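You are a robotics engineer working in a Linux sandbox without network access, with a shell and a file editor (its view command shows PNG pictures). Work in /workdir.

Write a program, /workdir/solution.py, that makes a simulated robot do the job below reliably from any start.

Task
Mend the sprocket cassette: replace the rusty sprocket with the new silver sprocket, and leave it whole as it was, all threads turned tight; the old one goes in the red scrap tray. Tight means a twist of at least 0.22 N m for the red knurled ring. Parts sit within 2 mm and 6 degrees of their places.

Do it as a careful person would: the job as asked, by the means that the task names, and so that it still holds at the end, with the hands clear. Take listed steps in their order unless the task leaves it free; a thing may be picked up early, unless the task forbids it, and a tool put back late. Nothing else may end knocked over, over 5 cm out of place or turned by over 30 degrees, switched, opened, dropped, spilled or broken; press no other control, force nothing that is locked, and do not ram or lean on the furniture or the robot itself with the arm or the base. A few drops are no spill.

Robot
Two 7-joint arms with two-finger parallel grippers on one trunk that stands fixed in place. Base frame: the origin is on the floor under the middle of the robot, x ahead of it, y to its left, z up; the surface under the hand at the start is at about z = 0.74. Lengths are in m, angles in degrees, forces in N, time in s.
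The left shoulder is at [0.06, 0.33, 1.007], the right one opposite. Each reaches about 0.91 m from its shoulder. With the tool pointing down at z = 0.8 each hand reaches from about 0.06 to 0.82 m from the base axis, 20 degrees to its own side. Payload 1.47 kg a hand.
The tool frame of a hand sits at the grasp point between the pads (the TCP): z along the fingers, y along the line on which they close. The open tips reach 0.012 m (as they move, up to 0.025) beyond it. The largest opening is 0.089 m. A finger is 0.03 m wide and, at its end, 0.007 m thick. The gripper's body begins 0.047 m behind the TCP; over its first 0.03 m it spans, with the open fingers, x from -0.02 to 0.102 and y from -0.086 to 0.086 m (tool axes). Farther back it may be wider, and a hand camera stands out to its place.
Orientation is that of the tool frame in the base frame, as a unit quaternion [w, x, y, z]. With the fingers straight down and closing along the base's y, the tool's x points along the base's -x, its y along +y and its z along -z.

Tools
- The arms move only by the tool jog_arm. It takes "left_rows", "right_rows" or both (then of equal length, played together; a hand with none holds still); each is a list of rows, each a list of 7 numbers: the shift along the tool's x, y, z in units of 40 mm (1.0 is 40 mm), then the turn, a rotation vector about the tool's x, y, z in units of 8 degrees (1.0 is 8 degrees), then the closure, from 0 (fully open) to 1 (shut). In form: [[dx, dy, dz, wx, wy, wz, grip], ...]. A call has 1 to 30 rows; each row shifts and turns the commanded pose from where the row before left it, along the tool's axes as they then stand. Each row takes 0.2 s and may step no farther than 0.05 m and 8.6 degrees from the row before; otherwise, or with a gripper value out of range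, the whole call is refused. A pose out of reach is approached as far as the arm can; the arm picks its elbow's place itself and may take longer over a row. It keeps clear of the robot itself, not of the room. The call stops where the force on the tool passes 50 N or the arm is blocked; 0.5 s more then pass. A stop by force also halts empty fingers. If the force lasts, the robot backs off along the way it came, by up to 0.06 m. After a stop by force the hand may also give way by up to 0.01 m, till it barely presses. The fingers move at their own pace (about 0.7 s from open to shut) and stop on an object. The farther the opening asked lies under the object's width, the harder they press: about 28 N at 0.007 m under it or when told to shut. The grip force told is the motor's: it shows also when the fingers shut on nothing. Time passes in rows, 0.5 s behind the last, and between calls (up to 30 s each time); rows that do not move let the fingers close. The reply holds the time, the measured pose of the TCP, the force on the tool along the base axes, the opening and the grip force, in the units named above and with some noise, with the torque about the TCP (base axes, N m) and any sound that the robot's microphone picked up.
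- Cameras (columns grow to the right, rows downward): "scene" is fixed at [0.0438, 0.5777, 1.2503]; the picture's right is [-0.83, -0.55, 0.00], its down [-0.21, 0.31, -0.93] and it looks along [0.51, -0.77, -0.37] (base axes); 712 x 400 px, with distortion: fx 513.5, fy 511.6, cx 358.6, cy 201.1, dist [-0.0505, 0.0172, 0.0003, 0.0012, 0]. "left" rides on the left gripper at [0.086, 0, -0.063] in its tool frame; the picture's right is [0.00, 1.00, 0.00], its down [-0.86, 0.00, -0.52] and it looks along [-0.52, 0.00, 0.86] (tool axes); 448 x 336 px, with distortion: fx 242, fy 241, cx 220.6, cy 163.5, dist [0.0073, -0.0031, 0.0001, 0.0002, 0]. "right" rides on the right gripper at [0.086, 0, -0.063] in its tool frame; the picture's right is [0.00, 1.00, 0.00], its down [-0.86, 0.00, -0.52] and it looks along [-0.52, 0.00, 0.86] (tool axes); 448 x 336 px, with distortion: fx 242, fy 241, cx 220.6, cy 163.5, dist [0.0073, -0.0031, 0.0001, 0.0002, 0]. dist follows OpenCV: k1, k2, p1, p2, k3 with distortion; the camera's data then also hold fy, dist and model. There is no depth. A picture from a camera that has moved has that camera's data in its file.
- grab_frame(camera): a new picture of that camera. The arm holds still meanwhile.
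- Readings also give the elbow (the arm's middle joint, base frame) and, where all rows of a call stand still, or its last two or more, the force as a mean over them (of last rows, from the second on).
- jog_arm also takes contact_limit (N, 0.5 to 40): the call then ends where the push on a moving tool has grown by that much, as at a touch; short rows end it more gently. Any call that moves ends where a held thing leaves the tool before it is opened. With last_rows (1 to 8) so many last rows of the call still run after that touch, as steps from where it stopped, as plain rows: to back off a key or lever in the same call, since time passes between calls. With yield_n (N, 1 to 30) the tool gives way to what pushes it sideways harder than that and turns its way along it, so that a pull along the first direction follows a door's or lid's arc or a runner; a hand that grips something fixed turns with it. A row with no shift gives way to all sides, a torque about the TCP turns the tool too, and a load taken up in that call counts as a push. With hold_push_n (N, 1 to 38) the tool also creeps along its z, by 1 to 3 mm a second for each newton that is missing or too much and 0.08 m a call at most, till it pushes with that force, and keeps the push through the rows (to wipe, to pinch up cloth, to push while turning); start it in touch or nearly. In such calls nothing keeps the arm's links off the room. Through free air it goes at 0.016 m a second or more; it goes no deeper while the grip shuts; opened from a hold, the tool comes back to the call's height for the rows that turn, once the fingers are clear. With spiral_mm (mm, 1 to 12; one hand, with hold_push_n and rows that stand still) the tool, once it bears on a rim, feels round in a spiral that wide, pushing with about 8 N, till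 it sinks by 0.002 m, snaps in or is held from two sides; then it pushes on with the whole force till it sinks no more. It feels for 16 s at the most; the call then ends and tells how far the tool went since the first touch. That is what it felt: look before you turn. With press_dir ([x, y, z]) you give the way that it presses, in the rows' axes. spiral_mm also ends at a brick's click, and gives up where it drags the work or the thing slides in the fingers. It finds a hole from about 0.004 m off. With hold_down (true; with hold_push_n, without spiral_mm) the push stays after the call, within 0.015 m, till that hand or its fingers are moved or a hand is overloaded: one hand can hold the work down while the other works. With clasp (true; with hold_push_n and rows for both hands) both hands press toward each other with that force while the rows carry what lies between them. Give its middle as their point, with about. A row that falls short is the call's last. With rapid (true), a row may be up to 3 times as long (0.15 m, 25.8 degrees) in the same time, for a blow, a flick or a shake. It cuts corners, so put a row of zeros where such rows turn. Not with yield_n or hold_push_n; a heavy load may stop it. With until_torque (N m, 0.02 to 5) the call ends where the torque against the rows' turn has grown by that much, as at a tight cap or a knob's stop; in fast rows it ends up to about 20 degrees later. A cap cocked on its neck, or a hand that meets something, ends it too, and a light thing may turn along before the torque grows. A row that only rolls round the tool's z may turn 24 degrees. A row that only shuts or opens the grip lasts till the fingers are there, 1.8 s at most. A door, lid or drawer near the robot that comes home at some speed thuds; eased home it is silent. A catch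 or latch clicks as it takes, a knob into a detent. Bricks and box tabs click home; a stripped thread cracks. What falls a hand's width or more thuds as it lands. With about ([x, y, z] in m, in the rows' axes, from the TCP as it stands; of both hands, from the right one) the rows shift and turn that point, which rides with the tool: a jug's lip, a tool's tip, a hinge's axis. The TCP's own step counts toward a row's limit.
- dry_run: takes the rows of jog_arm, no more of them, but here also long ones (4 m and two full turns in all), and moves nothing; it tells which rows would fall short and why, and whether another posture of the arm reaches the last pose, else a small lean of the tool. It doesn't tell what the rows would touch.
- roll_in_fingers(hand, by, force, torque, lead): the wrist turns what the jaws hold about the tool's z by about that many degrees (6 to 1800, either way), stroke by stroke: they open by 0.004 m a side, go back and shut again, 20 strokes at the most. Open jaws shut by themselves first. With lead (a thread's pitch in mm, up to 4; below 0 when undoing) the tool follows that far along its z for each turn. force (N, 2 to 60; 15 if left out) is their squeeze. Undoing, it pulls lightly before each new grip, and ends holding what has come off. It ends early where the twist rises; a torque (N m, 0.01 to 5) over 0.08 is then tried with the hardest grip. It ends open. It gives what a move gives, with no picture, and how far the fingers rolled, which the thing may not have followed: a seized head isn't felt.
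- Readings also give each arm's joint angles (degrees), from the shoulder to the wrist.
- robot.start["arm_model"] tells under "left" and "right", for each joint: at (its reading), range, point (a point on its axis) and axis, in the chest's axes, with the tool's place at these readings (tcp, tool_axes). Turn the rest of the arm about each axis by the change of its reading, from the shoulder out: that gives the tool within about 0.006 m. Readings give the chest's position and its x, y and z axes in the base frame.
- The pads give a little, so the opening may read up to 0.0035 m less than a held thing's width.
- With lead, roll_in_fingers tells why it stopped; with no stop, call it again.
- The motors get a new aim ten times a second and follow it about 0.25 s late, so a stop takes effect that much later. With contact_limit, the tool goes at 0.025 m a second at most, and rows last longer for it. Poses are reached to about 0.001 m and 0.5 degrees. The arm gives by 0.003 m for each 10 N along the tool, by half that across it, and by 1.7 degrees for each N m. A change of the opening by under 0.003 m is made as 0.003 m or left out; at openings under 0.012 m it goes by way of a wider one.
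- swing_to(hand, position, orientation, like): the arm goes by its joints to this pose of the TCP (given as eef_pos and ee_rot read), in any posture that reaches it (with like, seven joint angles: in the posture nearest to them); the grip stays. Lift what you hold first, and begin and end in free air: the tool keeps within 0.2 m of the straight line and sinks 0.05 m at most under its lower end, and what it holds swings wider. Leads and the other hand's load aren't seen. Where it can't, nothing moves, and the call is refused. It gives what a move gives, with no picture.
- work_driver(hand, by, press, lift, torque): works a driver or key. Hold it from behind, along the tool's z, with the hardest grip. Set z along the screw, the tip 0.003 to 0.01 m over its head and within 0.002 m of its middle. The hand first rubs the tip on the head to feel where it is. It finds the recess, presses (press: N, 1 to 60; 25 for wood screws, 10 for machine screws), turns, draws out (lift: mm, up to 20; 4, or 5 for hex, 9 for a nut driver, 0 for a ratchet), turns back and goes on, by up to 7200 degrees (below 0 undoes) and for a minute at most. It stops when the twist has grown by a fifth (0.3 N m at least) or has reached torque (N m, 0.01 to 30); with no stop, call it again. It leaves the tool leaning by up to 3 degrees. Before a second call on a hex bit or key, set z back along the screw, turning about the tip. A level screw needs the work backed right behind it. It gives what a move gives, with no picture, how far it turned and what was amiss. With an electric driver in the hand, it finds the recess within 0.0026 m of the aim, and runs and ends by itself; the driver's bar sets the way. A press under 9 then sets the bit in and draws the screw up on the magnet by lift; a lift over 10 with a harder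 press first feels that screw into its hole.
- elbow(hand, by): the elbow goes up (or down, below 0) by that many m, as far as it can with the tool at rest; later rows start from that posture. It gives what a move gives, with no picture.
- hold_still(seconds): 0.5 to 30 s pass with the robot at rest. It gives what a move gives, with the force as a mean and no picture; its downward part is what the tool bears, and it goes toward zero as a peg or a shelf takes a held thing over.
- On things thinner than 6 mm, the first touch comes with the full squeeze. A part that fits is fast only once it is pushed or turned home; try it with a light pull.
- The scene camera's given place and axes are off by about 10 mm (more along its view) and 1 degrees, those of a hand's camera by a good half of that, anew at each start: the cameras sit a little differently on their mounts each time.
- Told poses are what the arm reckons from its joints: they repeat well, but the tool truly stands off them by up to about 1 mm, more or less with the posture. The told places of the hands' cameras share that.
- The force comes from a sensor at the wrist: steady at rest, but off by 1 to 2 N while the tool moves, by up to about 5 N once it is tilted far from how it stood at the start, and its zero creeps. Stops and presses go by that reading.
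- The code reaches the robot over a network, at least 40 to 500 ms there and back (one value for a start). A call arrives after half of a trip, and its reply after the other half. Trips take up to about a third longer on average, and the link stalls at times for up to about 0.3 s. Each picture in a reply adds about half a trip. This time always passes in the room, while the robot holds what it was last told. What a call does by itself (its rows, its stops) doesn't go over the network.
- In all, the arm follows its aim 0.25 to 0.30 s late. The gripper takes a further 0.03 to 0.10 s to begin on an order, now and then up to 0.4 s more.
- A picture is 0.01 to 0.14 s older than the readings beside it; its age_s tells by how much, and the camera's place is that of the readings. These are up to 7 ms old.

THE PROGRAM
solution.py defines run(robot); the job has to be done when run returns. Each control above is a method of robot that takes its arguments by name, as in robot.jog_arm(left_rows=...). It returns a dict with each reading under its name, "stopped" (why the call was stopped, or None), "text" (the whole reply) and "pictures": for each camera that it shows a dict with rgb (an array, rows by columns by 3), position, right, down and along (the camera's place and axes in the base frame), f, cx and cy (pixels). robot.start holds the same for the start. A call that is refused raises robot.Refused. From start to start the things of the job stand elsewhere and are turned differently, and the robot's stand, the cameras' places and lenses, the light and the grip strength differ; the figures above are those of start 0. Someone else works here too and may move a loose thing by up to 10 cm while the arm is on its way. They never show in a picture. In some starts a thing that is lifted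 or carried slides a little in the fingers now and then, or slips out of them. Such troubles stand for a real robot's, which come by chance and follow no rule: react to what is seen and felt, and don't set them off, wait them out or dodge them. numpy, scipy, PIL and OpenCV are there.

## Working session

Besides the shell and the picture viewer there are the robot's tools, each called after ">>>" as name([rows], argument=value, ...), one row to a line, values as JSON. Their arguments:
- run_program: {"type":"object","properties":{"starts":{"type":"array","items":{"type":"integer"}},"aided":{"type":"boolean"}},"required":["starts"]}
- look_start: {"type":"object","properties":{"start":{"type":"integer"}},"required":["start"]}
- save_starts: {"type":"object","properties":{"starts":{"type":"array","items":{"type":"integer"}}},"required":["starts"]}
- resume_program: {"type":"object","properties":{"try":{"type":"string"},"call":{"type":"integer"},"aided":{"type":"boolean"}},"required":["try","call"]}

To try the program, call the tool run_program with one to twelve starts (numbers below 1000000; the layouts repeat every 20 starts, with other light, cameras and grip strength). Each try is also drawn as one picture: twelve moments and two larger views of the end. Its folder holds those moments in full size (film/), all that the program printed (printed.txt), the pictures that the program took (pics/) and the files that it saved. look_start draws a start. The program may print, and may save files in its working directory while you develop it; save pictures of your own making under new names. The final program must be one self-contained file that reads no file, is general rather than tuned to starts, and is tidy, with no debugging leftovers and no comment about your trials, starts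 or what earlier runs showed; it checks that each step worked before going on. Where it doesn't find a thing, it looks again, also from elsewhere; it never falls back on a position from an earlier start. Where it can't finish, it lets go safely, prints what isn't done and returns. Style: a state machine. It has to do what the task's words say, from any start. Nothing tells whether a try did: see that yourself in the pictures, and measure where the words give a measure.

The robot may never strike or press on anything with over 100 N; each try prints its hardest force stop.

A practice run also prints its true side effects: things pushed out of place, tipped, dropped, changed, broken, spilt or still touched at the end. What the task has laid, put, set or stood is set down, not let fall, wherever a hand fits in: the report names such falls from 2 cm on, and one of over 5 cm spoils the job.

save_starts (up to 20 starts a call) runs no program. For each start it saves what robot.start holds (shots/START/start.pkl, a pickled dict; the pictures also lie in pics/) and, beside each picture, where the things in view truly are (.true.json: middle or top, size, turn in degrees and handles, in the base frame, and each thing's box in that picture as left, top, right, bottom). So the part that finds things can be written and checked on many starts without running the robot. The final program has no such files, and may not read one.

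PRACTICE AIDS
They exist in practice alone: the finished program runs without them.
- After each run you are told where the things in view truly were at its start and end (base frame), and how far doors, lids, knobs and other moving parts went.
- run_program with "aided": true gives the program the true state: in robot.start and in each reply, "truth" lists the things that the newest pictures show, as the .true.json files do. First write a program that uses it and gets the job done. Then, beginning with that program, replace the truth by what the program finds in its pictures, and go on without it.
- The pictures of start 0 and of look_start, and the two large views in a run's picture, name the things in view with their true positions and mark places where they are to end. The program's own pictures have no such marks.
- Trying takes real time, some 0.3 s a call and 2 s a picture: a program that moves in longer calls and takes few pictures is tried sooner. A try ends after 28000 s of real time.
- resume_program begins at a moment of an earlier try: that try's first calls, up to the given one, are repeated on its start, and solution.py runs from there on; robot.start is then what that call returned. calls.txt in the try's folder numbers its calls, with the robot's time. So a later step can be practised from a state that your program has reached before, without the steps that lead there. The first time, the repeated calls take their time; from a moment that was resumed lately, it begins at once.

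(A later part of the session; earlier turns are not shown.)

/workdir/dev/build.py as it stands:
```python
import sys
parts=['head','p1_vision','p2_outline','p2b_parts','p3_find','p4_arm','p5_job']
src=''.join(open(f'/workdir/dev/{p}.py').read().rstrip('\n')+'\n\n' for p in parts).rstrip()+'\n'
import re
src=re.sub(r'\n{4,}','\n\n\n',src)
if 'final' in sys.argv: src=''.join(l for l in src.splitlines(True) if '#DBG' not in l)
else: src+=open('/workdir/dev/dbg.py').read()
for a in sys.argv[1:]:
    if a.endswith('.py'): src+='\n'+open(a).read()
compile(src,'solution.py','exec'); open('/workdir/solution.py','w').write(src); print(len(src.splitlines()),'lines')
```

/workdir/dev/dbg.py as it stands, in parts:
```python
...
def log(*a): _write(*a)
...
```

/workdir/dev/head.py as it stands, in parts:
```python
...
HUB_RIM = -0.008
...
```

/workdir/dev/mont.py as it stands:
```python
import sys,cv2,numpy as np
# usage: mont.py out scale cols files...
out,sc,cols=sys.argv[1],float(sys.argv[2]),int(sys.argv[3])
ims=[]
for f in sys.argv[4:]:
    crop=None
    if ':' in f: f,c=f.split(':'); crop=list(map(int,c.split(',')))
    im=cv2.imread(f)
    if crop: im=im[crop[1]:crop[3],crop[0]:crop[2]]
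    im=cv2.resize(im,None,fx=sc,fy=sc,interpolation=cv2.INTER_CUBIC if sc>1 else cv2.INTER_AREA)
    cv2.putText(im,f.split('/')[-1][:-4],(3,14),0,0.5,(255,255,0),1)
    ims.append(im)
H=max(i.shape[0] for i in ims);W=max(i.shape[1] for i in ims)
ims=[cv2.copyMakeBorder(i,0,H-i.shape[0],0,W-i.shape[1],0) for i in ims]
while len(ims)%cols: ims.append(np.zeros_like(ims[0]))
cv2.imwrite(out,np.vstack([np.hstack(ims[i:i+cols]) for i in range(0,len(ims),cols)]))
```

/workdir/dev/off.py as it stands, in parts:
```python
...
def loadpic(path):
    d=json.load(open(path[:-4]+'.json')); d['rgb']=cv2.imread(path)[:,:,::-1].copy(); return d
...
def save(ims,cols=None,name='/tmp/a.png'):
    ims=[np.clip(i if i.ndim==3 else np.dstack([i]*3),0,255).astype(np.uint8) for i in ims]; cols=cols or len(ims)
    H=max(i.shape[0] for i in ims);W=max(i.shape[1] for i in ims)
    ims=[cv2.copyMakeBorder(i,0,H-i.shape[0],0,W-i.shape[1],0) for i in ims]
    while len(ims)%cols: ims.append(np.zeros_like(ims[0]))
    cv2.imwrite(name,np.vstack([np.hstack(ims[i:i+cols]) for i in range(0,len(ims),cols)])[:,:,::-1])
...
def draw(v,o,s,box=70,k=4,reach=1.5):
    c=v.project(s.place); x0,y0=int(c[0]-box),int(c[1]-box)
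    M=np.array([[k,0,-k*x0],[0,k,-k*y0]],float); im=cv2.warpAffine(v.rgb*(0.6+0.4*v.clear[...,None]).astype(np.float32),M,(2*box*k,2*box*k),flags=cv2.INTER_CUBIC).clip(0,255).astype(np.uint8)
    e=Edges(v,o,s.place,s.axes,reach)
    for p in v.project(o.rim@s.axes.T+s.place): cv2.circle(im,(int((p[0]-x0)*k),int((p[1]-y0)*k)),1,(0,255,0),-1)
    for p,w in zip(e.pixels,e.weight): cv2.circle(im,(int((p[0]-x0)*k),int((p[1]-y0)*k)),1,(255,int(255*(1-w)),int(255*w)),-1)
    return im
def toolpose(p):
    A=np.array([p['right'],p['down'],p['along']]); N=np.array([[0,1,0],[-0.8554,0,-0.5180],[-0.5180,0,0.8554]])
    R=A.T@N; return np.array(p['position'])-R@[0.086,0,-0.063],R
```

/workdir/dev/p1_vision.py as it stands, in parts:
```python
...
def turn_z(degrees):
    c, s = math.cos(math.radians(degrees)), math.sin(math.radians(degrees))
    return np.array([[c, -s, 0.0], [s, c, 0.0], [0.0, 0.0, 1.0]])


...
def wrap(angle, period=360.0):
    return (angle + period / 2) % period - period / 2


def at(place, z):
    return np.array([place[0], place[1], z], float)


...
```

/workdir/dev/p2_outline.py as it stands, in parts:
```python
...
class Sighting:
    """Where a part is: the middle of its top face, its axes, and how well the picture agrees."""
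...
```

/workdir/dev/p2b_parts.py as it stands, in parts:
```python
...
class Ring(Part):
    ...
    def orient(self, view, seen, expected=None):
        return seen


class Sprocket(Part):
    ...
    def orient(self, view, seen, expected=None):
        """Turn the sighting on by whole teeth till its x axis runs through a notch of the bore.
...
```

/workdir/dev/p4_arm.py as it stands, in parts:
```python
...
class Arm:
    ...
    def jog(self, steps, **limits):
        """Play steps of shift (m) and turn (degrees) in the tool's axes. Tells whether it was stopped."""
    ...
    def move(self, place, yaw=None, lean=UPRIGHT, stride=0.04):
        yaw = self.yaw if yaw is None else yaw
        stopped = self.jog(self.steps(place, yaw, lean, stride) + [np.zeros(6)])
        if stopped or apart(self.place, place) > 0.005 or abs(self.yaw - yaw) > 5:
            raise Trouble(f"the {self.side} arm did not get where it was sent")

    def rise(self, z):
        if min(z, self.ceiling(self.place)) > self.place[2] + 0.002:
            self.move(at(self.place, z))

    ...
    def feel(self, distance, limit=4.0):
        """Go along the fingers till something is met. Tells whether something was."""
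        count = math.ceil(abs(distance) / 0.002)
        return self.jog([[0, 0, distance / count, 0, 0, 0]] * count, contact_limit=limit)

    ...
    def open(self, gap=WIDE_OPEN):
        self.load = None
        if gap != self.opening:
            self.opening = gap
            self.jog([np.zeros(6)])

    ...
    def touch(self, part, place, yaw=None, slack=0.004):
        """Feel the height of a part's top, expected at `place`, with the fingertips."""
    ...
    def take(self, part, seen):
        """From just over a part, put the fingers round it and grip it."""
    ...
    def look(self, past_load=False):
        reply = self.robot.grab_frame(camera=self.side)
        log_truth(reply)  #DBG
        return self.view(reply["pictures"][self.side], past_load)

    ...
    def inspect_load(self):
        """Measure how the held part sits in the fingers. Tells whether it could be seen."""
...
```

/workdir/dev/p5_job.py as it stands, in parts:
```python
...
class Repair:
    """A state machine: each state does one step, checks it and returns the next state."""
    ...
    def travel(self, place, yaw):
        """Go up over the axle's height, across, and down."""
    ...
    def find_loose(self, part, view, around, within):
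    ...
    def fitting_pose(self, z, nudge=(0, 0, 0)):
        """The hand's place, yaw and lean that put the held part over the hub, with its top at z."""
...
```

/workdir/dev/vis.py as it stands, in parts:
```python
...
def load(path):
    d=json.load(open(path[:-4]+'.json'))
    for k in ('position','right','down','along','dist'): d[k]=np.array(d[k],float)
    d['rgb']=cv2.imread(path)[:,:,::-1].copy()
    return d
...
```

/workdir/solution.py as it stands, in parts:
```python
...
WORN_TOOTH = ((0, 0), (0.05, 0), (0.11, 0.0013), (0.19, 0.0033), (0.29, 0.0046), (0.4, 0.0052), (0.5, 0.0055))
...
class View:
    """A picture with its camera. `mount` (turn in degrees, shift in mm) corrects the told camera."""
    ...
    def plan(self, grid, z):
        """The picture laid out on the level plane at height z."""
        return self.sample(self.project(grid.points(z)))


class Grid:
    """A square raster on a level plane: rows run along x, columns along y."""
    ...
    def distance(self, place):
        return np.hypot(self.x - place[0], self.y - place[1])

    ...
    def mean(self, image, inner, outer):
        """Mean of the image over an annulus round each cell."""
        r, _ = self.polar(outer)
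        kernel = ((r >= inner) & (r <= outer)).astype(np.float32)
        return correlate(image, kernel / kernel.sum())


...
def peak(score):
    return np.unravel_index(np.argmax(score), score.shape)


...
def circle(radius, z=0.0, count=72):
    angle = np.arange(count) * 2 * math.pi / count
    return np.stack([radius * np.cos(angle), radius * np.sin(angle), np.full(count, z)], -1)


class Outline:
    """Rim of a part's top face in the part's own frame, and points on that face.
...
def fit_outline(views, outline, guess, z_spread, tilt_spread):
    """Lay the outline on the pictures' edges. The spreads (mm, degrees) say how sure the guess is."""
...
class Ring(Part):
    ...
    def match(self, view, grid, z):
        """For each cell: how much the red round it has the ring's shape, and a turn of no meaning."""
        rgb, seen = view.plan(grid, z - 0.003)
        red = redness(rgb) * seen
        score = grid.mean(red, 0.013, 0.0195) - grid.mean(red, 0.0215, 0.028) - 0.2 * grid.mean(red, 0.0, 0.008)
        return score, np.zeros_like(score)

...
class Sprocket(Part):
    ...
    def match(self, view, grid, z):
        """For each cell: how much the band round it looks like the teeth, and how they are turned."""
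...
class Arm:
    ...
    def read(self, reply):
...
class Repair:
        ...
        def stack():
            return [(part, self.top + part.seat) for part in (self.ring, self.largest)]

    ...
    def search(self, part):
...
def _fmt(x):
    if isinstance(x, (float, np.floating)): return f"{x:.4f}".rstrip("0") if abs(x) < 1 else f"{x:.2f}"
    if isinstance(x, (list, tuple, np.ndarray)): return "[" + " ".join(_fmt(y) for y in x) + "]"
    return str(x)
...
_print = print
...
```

```bash
cd /workdir; grep '  \. [lr] ' runs/012_start0/log.txt | awk '$1>278 && $1<283' | cut -c1-120
cat > /tmp/x1.py <<'E'

def run(robot):
    job = Repair(robot); arm = job.main = job.arm = job.arms[1]
    arm.mount = np.array([-0.2758, -0.2549, 0.0107, 1.17, 1.78, -1.49]); job.hub = np.array([0.53056, -0.06975]); job.top = 0.89493
    job.clues = [(24, -0.1563), (13, -90), (9, -90)]
    part = job.gold; part.home_yaw = -90
    arm.opening = 0.042; arm.open()
    place = np.array([0.2945, -0.1494, 0.7453]); yaw = -65.06 + 10 - 90
    yaw = arm.yaw + wrap(yaw - arm.yaw, 20)
    job.travel(place + [0, 0, 0.07], yaw)
    view = arm.look(); seen = part.orient(view, job.find_loose(part, view, place, 0.015), -65)
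    top = arm.touch(part, seen.place)
    arm.take(part, Sighting(at(seen.place, top), turn_z(seen.yaw)))
    log("rel", wrap(arm.yaw + 90 - seen.yaw, 20), arm.grasp.place * 1000)
    z0 = arm.grasp.place[2]
    arm.feel(-0.012, limit=15.0); arm.rise(top + 0.06); arm.inspect_load()
    for nudge in [(0,0,0), (2,0,0), (-2,0,0), (0,2,0), (0,-2,0), (3,1,0), (0,0,2.5), (1.5,0,1.5), (0,0,0)]:
        job.travel(at(job.hub, job.high + 0.003), job.fitting_pose(job.high)[1])
        arm.inspect_load()
        place, yaw, lean = job.fitting_pose(job.top + HUB_RIM + part.height + 0.003, nudge)
        arm.move(place, yaw, lean, stride=0.01)
        log("   aim error", nudge, (arm.place - place) * 1000, arm.yaw - yaw)
        arm.feel(0.016, limit=3.0)
        over = arm.place[2] - z0 - (job.top + part.seat); log("   lowered", over * 1000)
        if over > 0.002:
            arm.jog([np.zeros(6)], hold_push_n=8, spiral_mm=4)
            over = arm.place[2] - z0 - (job.top + part.seat); log("   spiral", over * 1000, (arm.place - place) * 1000)
        arm.feel(-0.012, limit=15.0)
    arm.rise(job.high); arm.inspect_load()
E
python3 dev/build.py /tmp/x1.py; python3 dev/mont.py /tmp/a.png 1 3 runs/012_start16/pics/{183_left,189_right,191_right,193_right,195_right,197_right}.png
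```

```text
 278.3       . r 2 [531.10 -70.00 905.80] -60.67 [0. -0.2] roll 58 F [-0.2 -0.1 -0.1] T [-0.02 -0.02 0.] gap 41.60 0.  
 280.1       . r 7 [530.90 -69.80 901.00] -60.67 [0. -0.2] roll 58 F [-0.3 0. 0.7] T [-0.02 -0.01 0.01] gap 41.60 0.1 ST
 281.2       . r 2 [530.90 -70.10 903.00] -60.67 [0. -0.2] roll 58 F [-0.3 0.2 0.] T [-0.05 -0.04 0.] gap 41.60 0.1  
 282.5       . r 1 [530.90 -70.10 902.90] -60.77 [0. -0.2] roll 58 F [-0.2 0.1 -0.1] T [-0.03 -0.02 0.] gap 88.90 0.  
1304 lines
```

>>> resume_program(try="012_start0", call=180, aided=true)

```text
start 0: the program crashed; ended at 348 s after 34 calls; force stops 0; side effects: cassette middle is still touched; picture: runs/013_start0/film.png
truly, at the start (base frame, m): new silver sprocket middle [0.504, 0.053, 0.766], turned -73.0 degrees; gold sprocket middle [0.53, -0.07, 0.879], turned -90.0 degrees; black sprocket middle [0.53, -0.07, 0.884], turned -90.0 degrees; red knurled ring middle [0.53, -0.07, 0.888], turned -90.0 degrees; rusty sprocket middle [0.53, -0.07, 0.874], turned -90.0 degrees; scrap tray top [0.445, -0.216, 0.744], turned -64.0 degrees; sprocket board middle [0.518, 0.137, 0.754], turned -73.0 degrees; red scrap tray middle [0.445, -0.216, 0.752], turned -64.0 degrees; red peg cap middle [0.505, 0.318, 0.763], turned -90.0 degrees; brass striker ring middle [0.551, 0.318, 0.763], turned -90.0 degrees; red peg cap middle [0.505, 0.37, 0.763], turned -90.0 degrees
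truly, at the end (base frame, m): new silver sprocket middle [0.53, -0.07, 0.874], turned -89.0 degrees; gold sprocket middle [0.527, -0.066, 0.924], turned -89.0 degrees; black sprocket middle [0.363, -0.09, 0.742], turned -65.0 degrees; red knurled ring middle [0.395, -0.006, 0.746], turned 26.0 degrees; rusty sprocket middle [0.445, -0.216, 0.746], turned -49.0 degrees; scrap tray top [0.445, -0.216, 0.744], turned -64.0 degrees; red scrap tray middle [0.445, -0.216, 0.752], turned -64.0 degrees; sprocket board middle [0.518, 0.137, 0.754], turned -73.0 degrees; cassette leaflet middle [0.818, 0.003, 0.873], turned -88.0 degrees; red peg cap middle [0.505, 0.37, 0.763], turned -90.0 degrees; red peg cap middle [0.505, 0.318, 0.763], turned -90.0 degrees; brass striker ring middle [0.551, 0.318, 0.763], turned -90.0 degrees; brass striker ring middle [0.551, 0.37, 0.763], turned -90.0 degrees
Traceback (most recent call last):
  File "solution.py", line 1293, in run
    job.travel(at(job.hub, job.high + 0.003), job.fitting_pose(job.high)[1])
    ~~~~~~~~~~^^^^^^^^^^^^^^^^^^^^^^^^^^^^^^^^^^^^^^^^^^^^^^^^^^^^^^^^^^^^^^
  File "solution.py", line 796, in travel
    arm.move(place, yaw, stride=0.03)
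    ~~~~~~~~^^^^^^^^^^^^^^^^^^^^^^^^^
  File "solution.py", line 600, in move
    raise Trouble(f"the {self.side} arm did not get where it was sent")
<run_path>.Trouble: the right arm did not get where it was sent
```

View /tmp/a.png

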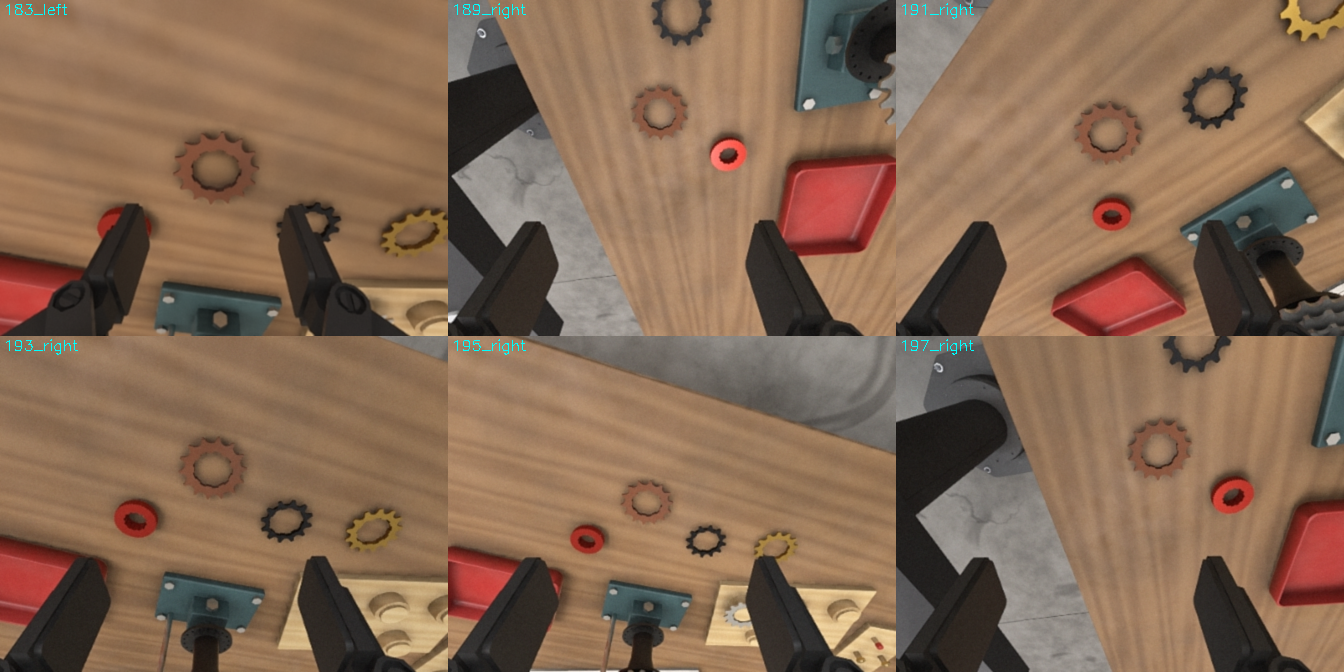

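```bash
cd /workdir; sed -e 's/red peg cap[^;]*;\?//g; s/brass[^;]*;\?//g' runs/013_start0/log.txt | cut -c1-330
```

```text
 282.5       . r 1 [531.10 -70.10 903.10] -60.77 [0.1 -0.1] roll 58 F [-0.2 0.1 -0.1] T [-0.03 -0.02 0.] gap 88.90 0.1  
 283.6       . r 2 [530.30 -69.80 940.90] -60.67 [0.1 -0.2] roll 59 F [0. 0. -0.3] T [-0.01 0. 0.] gap 88.90 0.1  
 286.3       . r 10 [294.90 -148.40 942.20] -65.09 [-0.3 0.2] roll 39 F [-0.2 0.2 0.] T [-0.04 -0.02 0.01] gap 88.90 0.  
 288.2       . r 6 [293.80 -150.00 815.10] -65.09 [-0.1 0.1] roll 35 F [-0.3 0.1 0.2] T [-0.04 -0.03 0.02] gap 88.90 0.1  
 288.2       PIC 1 new silver sprocket [0.53, -0.069, 0.874] y-90.0 t0; gold sprocket [0.294, -0.149, 0.742] y-65.0 t0; black sprocket [0.363, -0.09, 0.742] y-65.0 t0; red knurled ring [0.395, -0.006, 0.746] y26.0 t0; rusty sprocket [0.445, -0.216, 0.746] y-49.0 t0; red scrap tray [0.445, -0.216, 0.752] y-64.0 t0; sprocket board
 288.2    notch gold sprocket 0.3441 0.0626 yaw -65.12 expected -65
 289.9       . r 1 [293.80 -149.90 815.30] -65.09 [-0.1 0.1] roll 35 F [-0.5 0.1 0.1] T [-0.03 -0.05 0.02] gap 42.40 0.  
 291.2       . r 3 [295.00 -149.00 775.70] -65.19 [0.3 0.1] roll 32 F [-0.2 -0.1 0.] T [-0.01 -0.02 0.01] gap 42.40 0.1  
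 293.0       . r 7 [295.30 -148.90 768.80] -65.19 [0.3 0.1] roll 31 F [-0.3 0. 0.2] T [-0.03 -0.05 0.01] gap 42.40 0.1 STOP 
 293.0    touch gold sprocket found-expected -0.8872
 294.1       . r 2 [294.90 -148.50 771.00] -65.09 [-0. -0.3] roll 31 F [-0.3 0.1 -0.1] T [-0.03 -0.03 0.01] gap 42.40 0.1  
 295.2       . r 1 [295.00 -148.60 770.90] -65.25 [-0. -0.3] roll 31 F [-0.2 0. 0.] T [-0.02 -0.02 0.01] gap 67.10 0.  
 296.9       . r 5 [295.30 -149.40 762.90] -65.09 [-0. -0.3] roll 30 F [-0.3 0.1 0.] T [-0.03 -0.03 0.02] gap 67.10 0.1  
 298.0       . r 1 [294.80 -149.60 762.90] -65.25 [-0.4 0.2] roll 30 F [0. 0. 0.5] T [-0.03 -0.02 0.01] gap 54.90 28.00  
 298.0 rel 9.87 [0.6553 0.1661 17.73]
 299.9       . r 6 [294.60 -148.90 774.90] -65.09 [-0.4 0.1] roll 32 F [-0.5 0.2 -0.4] T [-0.04 -0.06 0.02] gap 54.90 28.30  
 301.0       . r 2 [294.90 -149.60 805.70] -65.25 [0.3 0.1] roll 35 F [-0.4 0. -0.4] T [-0.02 -0.05 0.02] gap 54.90 27.80  
 301.0       PIC 2 gold sprocket [0.295, -0.149, 0.786] y-65.0 t2;    
 301.0    notch gold sprocket 0.3225 0.3495 yaw -65.15 expected -65.12
 301.0    in hand gold sprocket offset [0.1834 0.3765 17.25] moved [0.3891 -0.3431 0.4762] tilt [-1.79 -1.47] q 0.8661 at [0.2951 -0.1492 0.7885]
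 303.0       . r 5 [294.20 -149.80 940.40] -65.25 [0.2 0.1] roll 39 F [-0.4 -0.1 -0.4] T [-0.01 -0.05 0.02] gap 54.90 28.00  
 305.7       . r 10 [531.30 -70.00 943.70] -90.32 [-0. -0.2] roll 34 F [-0.4 -0.1 -0.2] T [-0.02 -0.07 0.01] gap 54.90 28.00  
 305.7       PIC 3 gold sprocket [0.531, -0.069, 0.924] y-90.0 t2; cassette leaflet [0.818, 0.003, 0.873] y-88.0 t0;   
 305.7    notch gold sprocket 0.4186 -0.326 yaw -90.24 expected -90.22
 305.7    in hand gold sprocket offset [0.5406 0.0025 17.05] moved [-0.3725 0.3593 0.1918] tilt [-1.95 -0.2645] q 0.985 at [0.5314 -0.0695 0.9266]
 307.8       . r 5 [530.60 -69.90 912.70] -90.16 [-0. -0.2] roll 33 F [-0.3 0. -0.2] T [-0.02 -0.04 0.01] gap 54.90 27.00  
 307.8    aim error [0 0 0] [0.0447 0.3906 0.7159] 0.0755
 310.2       . r 8 [530.20 -70.50 899.90] -90.16 [-0. -0.2] roll 32 F [-0.5 0. 0.4] T [-0.02 -0.04 0.02] gap 54.90 28.50 STOP 
 310.2    lowered 0.2444
 312.1       . r 6 [530.40 -70.10 911.70] -90.16 [-0. -0.2] roll 33 F [-0.5 0.1 -0.4] T [-0.02 -0.07 0.01] gap 54.90 28.20  
 313.4       . r 3 [530.70 -69.40 944.30] -90.16 [-0.3 0.3] roll 34 F [-0.4 0.1 -0.4] T [-0.03 -0.06 0.02] gap 54.90 28.10  
 313.4       PIC 4 gold sprocket [0.531, -0.069, 0.924] y-90.0 t1;    
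 313.4    notch gold sprocket 0.4126 -0.1434 yaw -90.22 expected -90.08
 313.4    in hand gold sprocket offset [0.4266 0.4423 17.31] moved [0.4381 -0.1167 -0.2606] tilt [-1.49 0.0855] q 0.9747 at [0.531 -0.0691 0.927]
 315.5       . r 5 [529.90 -68.60 912.30] -90.16 [-0.1 -0.1] roll 32 F [-0.1 0.3 -0.1] T [-0.04 -0.03 0.02] gap 54.90 28.20  
 315.5    aim error [2 0 0] [-0.2203 -0.4241 0.0571] -0.0672
 317.0       . r 8 [530.10 -69.10 908.30] -90.16 [-0.1 -0.1] roll 32 F [-0.6 -0.4 0.2] T [-0.05 -0.05 0.01] gap 54.90 27.80 STOP 
 317.0    lowered 8.64
 319.9       . r 1 [529.80 -70.30 899.10] -89.68 [0.2 -0.1] roll 32 F [0.2 -0.7 0.6] T [-0.04 -0.02 0.01] gap 54.90 28.10 STOP the right tool went since the first touch: [0.0, -0.001, -0.0073] | stopped in row 1 (right hand): it sank and bears again, or is held from two sides; the commanded pose is now the measured one
 319.9    spiral -0.5556 [-0.3203 -2.12 -13.14]
 321.8       . r 6 [529.80 -70.10 911.00] -89.68 [0.3 -0.2] roll 33 F [-0.4 0.1 -0.4] T [-0.04 -0.05 0.02] gap 54.90 27.80  
 323.1       . r 3 [530.80 -69.80 944.20] -90.16 [0.1 0.2] roll 34 F [-0.3 0.1 -0.4] T [-0.03 -0.04 0.01] gap 54.90 27.60  
 323.1       PIC 5 gold sprocket [0.531, -0.069, 0.925] y-90.0 t1;    
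 323.1    notch gold sprocket 0.3961 0.0065 yaw -90.24 expected -90.23
 323.1    in hand gold sprocket offset [0.1985 0.161 16.38] moved [-0.278 -0.2286 0.9379] tilt [-0.9377 0.8001] q 0.974 at [0.5309 -0.0696 0.9278]
 325.1       . r 5 [530.80 -71.80 911.20] -90.16 [-0. -0.3] roll 32 F [-0.5 0. -0.2] T [-0.01 -0.06 0.02] gap 54.90 28.10  
 325.1    aim error [-2 0 0] [0.4041 0.1483 -0.1059] -0.0832
 326.8       . r 8 [530.10 -70.90 907.10] -90.16 [-0. -0.3] roll 32 F [-1.70 1.20 0.1] T [0.03 -0.03 0.02] gap 54.90 27.10 STOP 
 326.8    lowered 7.44
 344.7       . r 1 [529.80 -69.80 899.00] -89.51 [-0.3 -0.2] roll 32 F [3.70 -4.70 7.10] T [-0.08 -0.1 -0.16] gap 54.90 28.20  the right tool went since the first touch: [-0.0003, 0.0006, -0.0001]
 344.7    spiral -0.6556 [-0.5959 2.15 -12.31]
 346.6       . r 6 [528.90 -68.70 907.80] -88.87 [-0.5 0.3] roll 33 F [2.60 -3.50 1.90] T [-0.11 -0.16 0.01] gap 54.90 27.80  
 347.9       . r 3 [526.70 -66.50 943.30] -89.60 [0.2 0.] roll 33 F [-0.3 0. -0.4] T [0. -0.04 0.02] gap 54.90 28.00  
```

```bash
cd /workdir; python3 dev/build.py >/dev/null; cat > /tmp/t.py <<'E'
exec(open('/workdir/solution.py').read()); exec(open('/workdir/dev/off.py').read())
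def log(*a): _print(*[_fmt(x) for x in a])
part=Sprocket("rusty sprocket", "brown", 14, 0.030, -0.018, WORN_TOOTH)
guess=np.array([.5012,.0391,.745]); grid=Grid(guess,0.065,0.0005); ims=[]
for n in (189,191,193,195,197):
    v=View(loadpic(f'runs/012_start16/pics/{n}_right.png'))
    row=[]
    for dz in (-.02,-.015,-.01,-.005,0,.005,.01,.015,.02):
        s=np.where(grid.distance(guess)<0.03,part.match(v,grid,.745+dz)[0],0); row.append((round(float(s.max()),2),*((grid.place(peak(s))-guess[:2])*1000).round().astype(int).tolist()))
    _print(n,row); ims.append(v.plan(grid,.745)[0])
save(ims)
E
python3 /tmp/t.py
```

```text
189 [(0.26, -13, -7), (0.24, -12, -5), (0.23, -10, 0), (0.26, -10, 1), (0.33, -10, 2), (0.38, -10, 4), (0.39, -9, 5), (0.38, -9, 7), (0.35, -8, 8)]
191 [(0.35, 1, -14), (0.35, 0, -12), (0.33, -3, -11), (0.3, -4, -10), (0.28, -7, -4), (0.33, -8, -3), (0.34, -10, -2), (0.32, -11, -1), (0.27, -12, 2)]
193 [(0.35, 12, -5), (0.36, 10, -5), (0.35, 8, -6), (0.31, 6, -6), (0.25, 4, -7), (0.24, -1, -7), (0.26, -3, -8), (0.24, -5, -8), (0.21, -8, -8)]
195 [(0.27, 16, -5), (0.26, 13, -6), (0.23, 10, -6), (0.22, 3, -6), (0.24, 0, -6), (0.28, -2, -7), (0.3, -5, -8), (0.29, -8, -8), (0.27, -11, -8)]
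197 [(0.3, -8, -2), (0.28, -9, -1), (0.27, -9, 1), (0.27, -10, 2), (0.33, -11, 3), (0.39, -12, 4), (0.41, -12, 6), (0.39, -13, 8), (0.36, -13, 10)]
```

View /tmp/a.png

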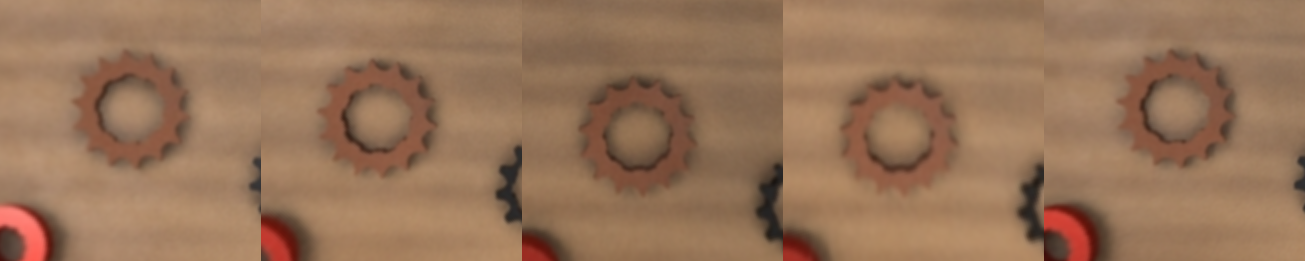

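```bash
cd /workdir; cat > /tmp/t.py <<'E'
exec(open('/workdir/solution.py').read()); exec(open('/workdir/dev/off.py').read())
def log(*a): _print(*[_fmt(x) for x in a])
P=dict(rusty=Sprocket("rusty sprocket", "brown", 14, 0.030, -0.018, WORN_TOOTH),gold=Sprocket("gold", "gold", 13, 0.028, -0.013),black=Sprocket("b", "grey", 12, 0.026, -0.008),silver=Sprocket("s","grey",14,.03,0))
plan0=View.plan
def variant(k):
    def plan(self,grid,z):
        rgb,seen=plan0(self,grid,z)
        if k is None: return rgb,seen
        r,g,b=np.moveaxis(np.log(np.maximum(rgb,0)+15),-1,0)
        return np.stack([(r+g+b)/3*1.73,k*(r-b)*.707,k*(r-2*g+b)*.408],-1).astype(np.float32)*110,seen
    View.plan=plan
cases=[('rusty',f'012_start16/pics/{n}_right',(.5002,.0391,.745),None) for n in (189,191,193,195,197)]
M=np.array([-0.3443,-0.3368,0.8389,2.29,0.8531,-10.52])
cases+=[('rusty','012_start16/pics/183_left',(.5002,.0391,.745),M)]
cases+=[('black',f'012_start16/pics/{n}_right',(.5366,.1247,.745),None) for n in (191,193,195)]
cases+=[('gold',f'012_start16/pics/{n}_right',(.5236,.2153,.745),None) for n in (193,195)]
for d in sorted(glob.glob('shots/*'))[:20:2]:
    for h in ('left','right'):
        t=json.load(open(f'{d}/pics/000_{h}.true.json')) if os.path.exists(f'{d}/pics/000_{h}.true.json') else None
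        if t is None: continue
        for x in (t if isinstance(t,list) else t['things']):
            if 'silver' in x['name']: c=x.get('centre') or x.get('middle'); cases.append(('silver',f'../{d}/pics/000_{h}',(c[0],c[1],.769),None))
for name,f,c,m in cases:
    v=View(loadpic(f'runs/{f}.png'),m); c=np.array(c); grid=Grid(c,0.15,0.001); row=[]
    for k in (None,1,2,4,7):
        variant(k); s=P[name].match(v,grid,c[2])[0]; near=grid.distance(c)<0.025
        row.append('%.2f/%.2f'%(s[near].max(),s[~near].max()))
    _print(name,f[-22:],*row)
E
python3 /tmp/t.py
```

```text
rusty start16/pics/189_right 0.32/0.27 0.37/0.29 0.42/0.29 0.56/0.30 0.67/0.32
rusty start16/pics/191_right 0.28/0.35 0.32/0.37 0.31/0.37 0.50/0.37 0.63/0.37
rusty start16/pics/193_right 0.25/0.37 0.25/0.38 0.33/0.38 0.53/0.36 0.65/0.33
rusty start16/pics/195_right 0.23/0.39 0.27/0.40 0.25/0.39 0.37/0.36 0.49/0.29
rusty start16/pics/197_right 0.34/0.22 0.39/0.24 0.40/0.22 0.56/0.22 0.66/0.22
rusty _start16/pics/183_left 0.25/0.21 0.28/0.24 0.29/0.23 0.48/0.22 0.62/0.22
black start16/pics/191_right 0.79/0.36 0.81/0.37 0.80/0.32 0.78/0.31 0.77/0.34
black start16/pics/193_right 0.73/0.55 0.75/0.54 0.73/0.48 0.70/0.33 0.67/0.34
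black start16/pics/195_right 0.73/0.34 0.75/0.35 0.73/0.31 0.66/0.22 0.55/0.25
gold start16/pics/193_right 0.64/0.45 0.58/0.47 0.53/0.46 0.50/0.44 0.54/0.41
gold start16/pics/195_right 0.29/0.46 0.25/0.48 0.20/0.47 0.15/0.42 0.18/0.34
silver /shots/0/pics/000_left 0.67/0.19 0.65/0.20 0.63/0.17 0.60/0.15 0.58/0.18
silver shots/0/pics/000_right 0.49/0.19 0.49/0.19 0.47/0.18 0.43/0.16 0.45/0.16
silver shots/10/pics/000_left 0.39/0.22 0.40/0.22 0.37/0.20 0.34/0.20 0.35/0.22
silver hots/10/pics/000_right 0.30/0.31 0.32/0.34 0.32/0.32 0.35/0.33 0.39/0.35
silver shots/12/pics/000_left 0.43/0.14 0.42/0.15 0.40/0.15 0.35/0.18 0.33/0.21
silver hots/12/pics/000_right 0.24/0.17 0.26/0.17 0.23/0.17 0.23/0.16 0.25/0.16
silver shots/14/pics/000_left 0.80/0.26 0.79/0.26 0.78/0.24 0.75/0.21 0.72/0.19
silver hots/14/pics/000_right 0.70/0.25 0.67/0.25 0.65/0.23 0.62/0.21 0.61/0.19
silver shots/16/pics/000_left 0.22/0.14 0.23/0.14 0.20/0.14 0.20/0.14 0.21/0.16
silver hots/16/pics/000_right 0.29/0.18 0.30/0.20 0.28/0.18 0.27/0.16 0.29/0.16
silver shots/18/pics/000_left 0.71/0.22 0.69/0.22 0.66/0.22 0.64/0.23 0.64/0.25
silver hots/18/pics/000_right 0.48/0.21 0.48/0.20 0.45/0.19 0.44/0.18 0.46/0.19
silver /shots/2/pics/000_left 0.49/0.23 0.50/0.23 0.49/0.22 0.49/0.22 0.51/0.29
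silver shots/2/pics/000_right 0.21/0.19 0.24/0.20 0.23/0.17 0.27/0.17 0.31/0.18
silver /shots/4/pics/000_left 0.67/0.20 0.65/0.20 0.62/0.20 0.56/0.21 0.51/0.26
silver shots/4/pics/000_right 0.77/0.26 0.74/0.27 0.74/0.26 0.73/0.24 0.72/0.22
silver /shots/6/pics/000_left 0.69/0.24 0.68/0.24 0.66/0.21 0.66/0.22 0.66/0.25
silver shots/6/pics/000_right 0.55/0.15 0.53/0.14 0.49/0.13 0.45/0.12 0.43/0.14
silver /shots/8/pics/000_left 0.26/0.13 0.27/0.15 0.23/0.14 0.20/0.14 0.21/0.16
silver shots/8/pics/000_right 0.37/0.18 0.38/0.19 0.34/0.15 0.33/0.14 0.34/0.15
```

```bash
cd /workdir; cat > /tmp/t.py <<'E'
exec(open('/workdir/solution.py').read()); exec(open('/workdir/dev/off.py').read())
import re
def log(*a): pass
ims=[]
for run in ('012_start0','012_start2','012_start11','012_start16'):
    L=open(f'runs/{run}/log.txt').read()
    m=np.array(re.findall(r'calibrated \[(.*?)\]',L)[1].split(),float)[:6]
    h=re.search(r'hub \[(\S+) (\S+)\] top (\S+)',L); hub=np.array([float(h[1]),float(h[2]),float(h[3])])/1000
    fs=[f for f in sorted(glob.glob(f'runs/{run}/pics/*.png')) if '000_' not in f][1:7]
    for R,wall in ((.0199,.008),(.0199,.007),(.0197,.007),(.0197,.006)):
        o=Outline(circle(R,count=120),circle(.016),wall=wall); out=[]
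        for f in fs[1:5]:
            p=loadpic(f); v=View(p,m); pl,ax=toolpose(p)
            s=fit_outline([v],o,Sighting(hub,np.eye(3)),0.01,0.05); s2=fit_outline([v],o,Sighting(hub,np.eye(3)),2,3)
            out.append([*(ax.T@(s.place-hub))[:2]*1000,s.quality,*(ax.T@(s2.place-hub))*1000,s2.quality])
            if wall==.008 and f==fs[2]: ims.append(draw(v,o,Sighting(hub,np.eye(3)),box=50))
        _print(run,R,wall,np.mean(out,0).round(2))
save(ims)
E
python3 /tmp/t.py
```

```text
012_start0 0.0199 0.008 [-0.08 -0.01  0.63 -0.36 -0.04  0.19  0.65]
012_start0 0.0199 0.007 [ 0.04 -0.03  0.66  0.15 -0.1  -0.03  0.67]
012_start0 0.0197 0.007 [-0.1  -0.    0.6   0.83 -0.07 -0.92  0.67]
012_start0 0.0197 0.006 [-0.13 -0.01  0.57  1.2  -0.08 -1.    0.66]
012_start2 0.0199 0.008 [-0.19 -0.04  0.64 -0.2  -0.05 -0.03  0.64]
012_start2 0.0199 0.007 [-0.1  -0.05  0.65  0.18 -0.02 -0.21  0.66]
012_start2 0.0197 0.007 [-0.31 -0.08  0.56  0.96  0.02 -1.24  0.67]
012_start2 0.0197 0.006 [-0.33 -0.07  0.55  1.25  0.02 -1.26  0.67]
012_start11 0.0199 0.008 [-0.07  0.05  0.67 -0.31  0.03  0.18  0.68]
012_start11 0.0199 0.007 [0.06 0.06 0.67 0.11 0.03 0.05 0.67]
012_start11 0.0197 0.007 [-0.08  0.03  0.61  0.83  0.07 -0.87  0.68]
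012_start11 0.0197 0.006 [-0.12  0.04  0.56  1.14  0.09 -0.87  0.69]
012_start16 0.0199 0.008 [ 0.01 -0.02  0.65 -0.25 -0.04  0.25  0.66]
012_start16 0.0199 0.007 [ 0.13 -0.01  0.67  0.16 -0.03  0.09  0.67]
012_start16 0.0197 0.007 [-0.   -0.01  0.62  0.98 -0.01 -0.97  0.67]
012_start16 0.0197 0.006 [-0.   -0.01  0.58  1.35 -0.01 -1.04  0.68]
```

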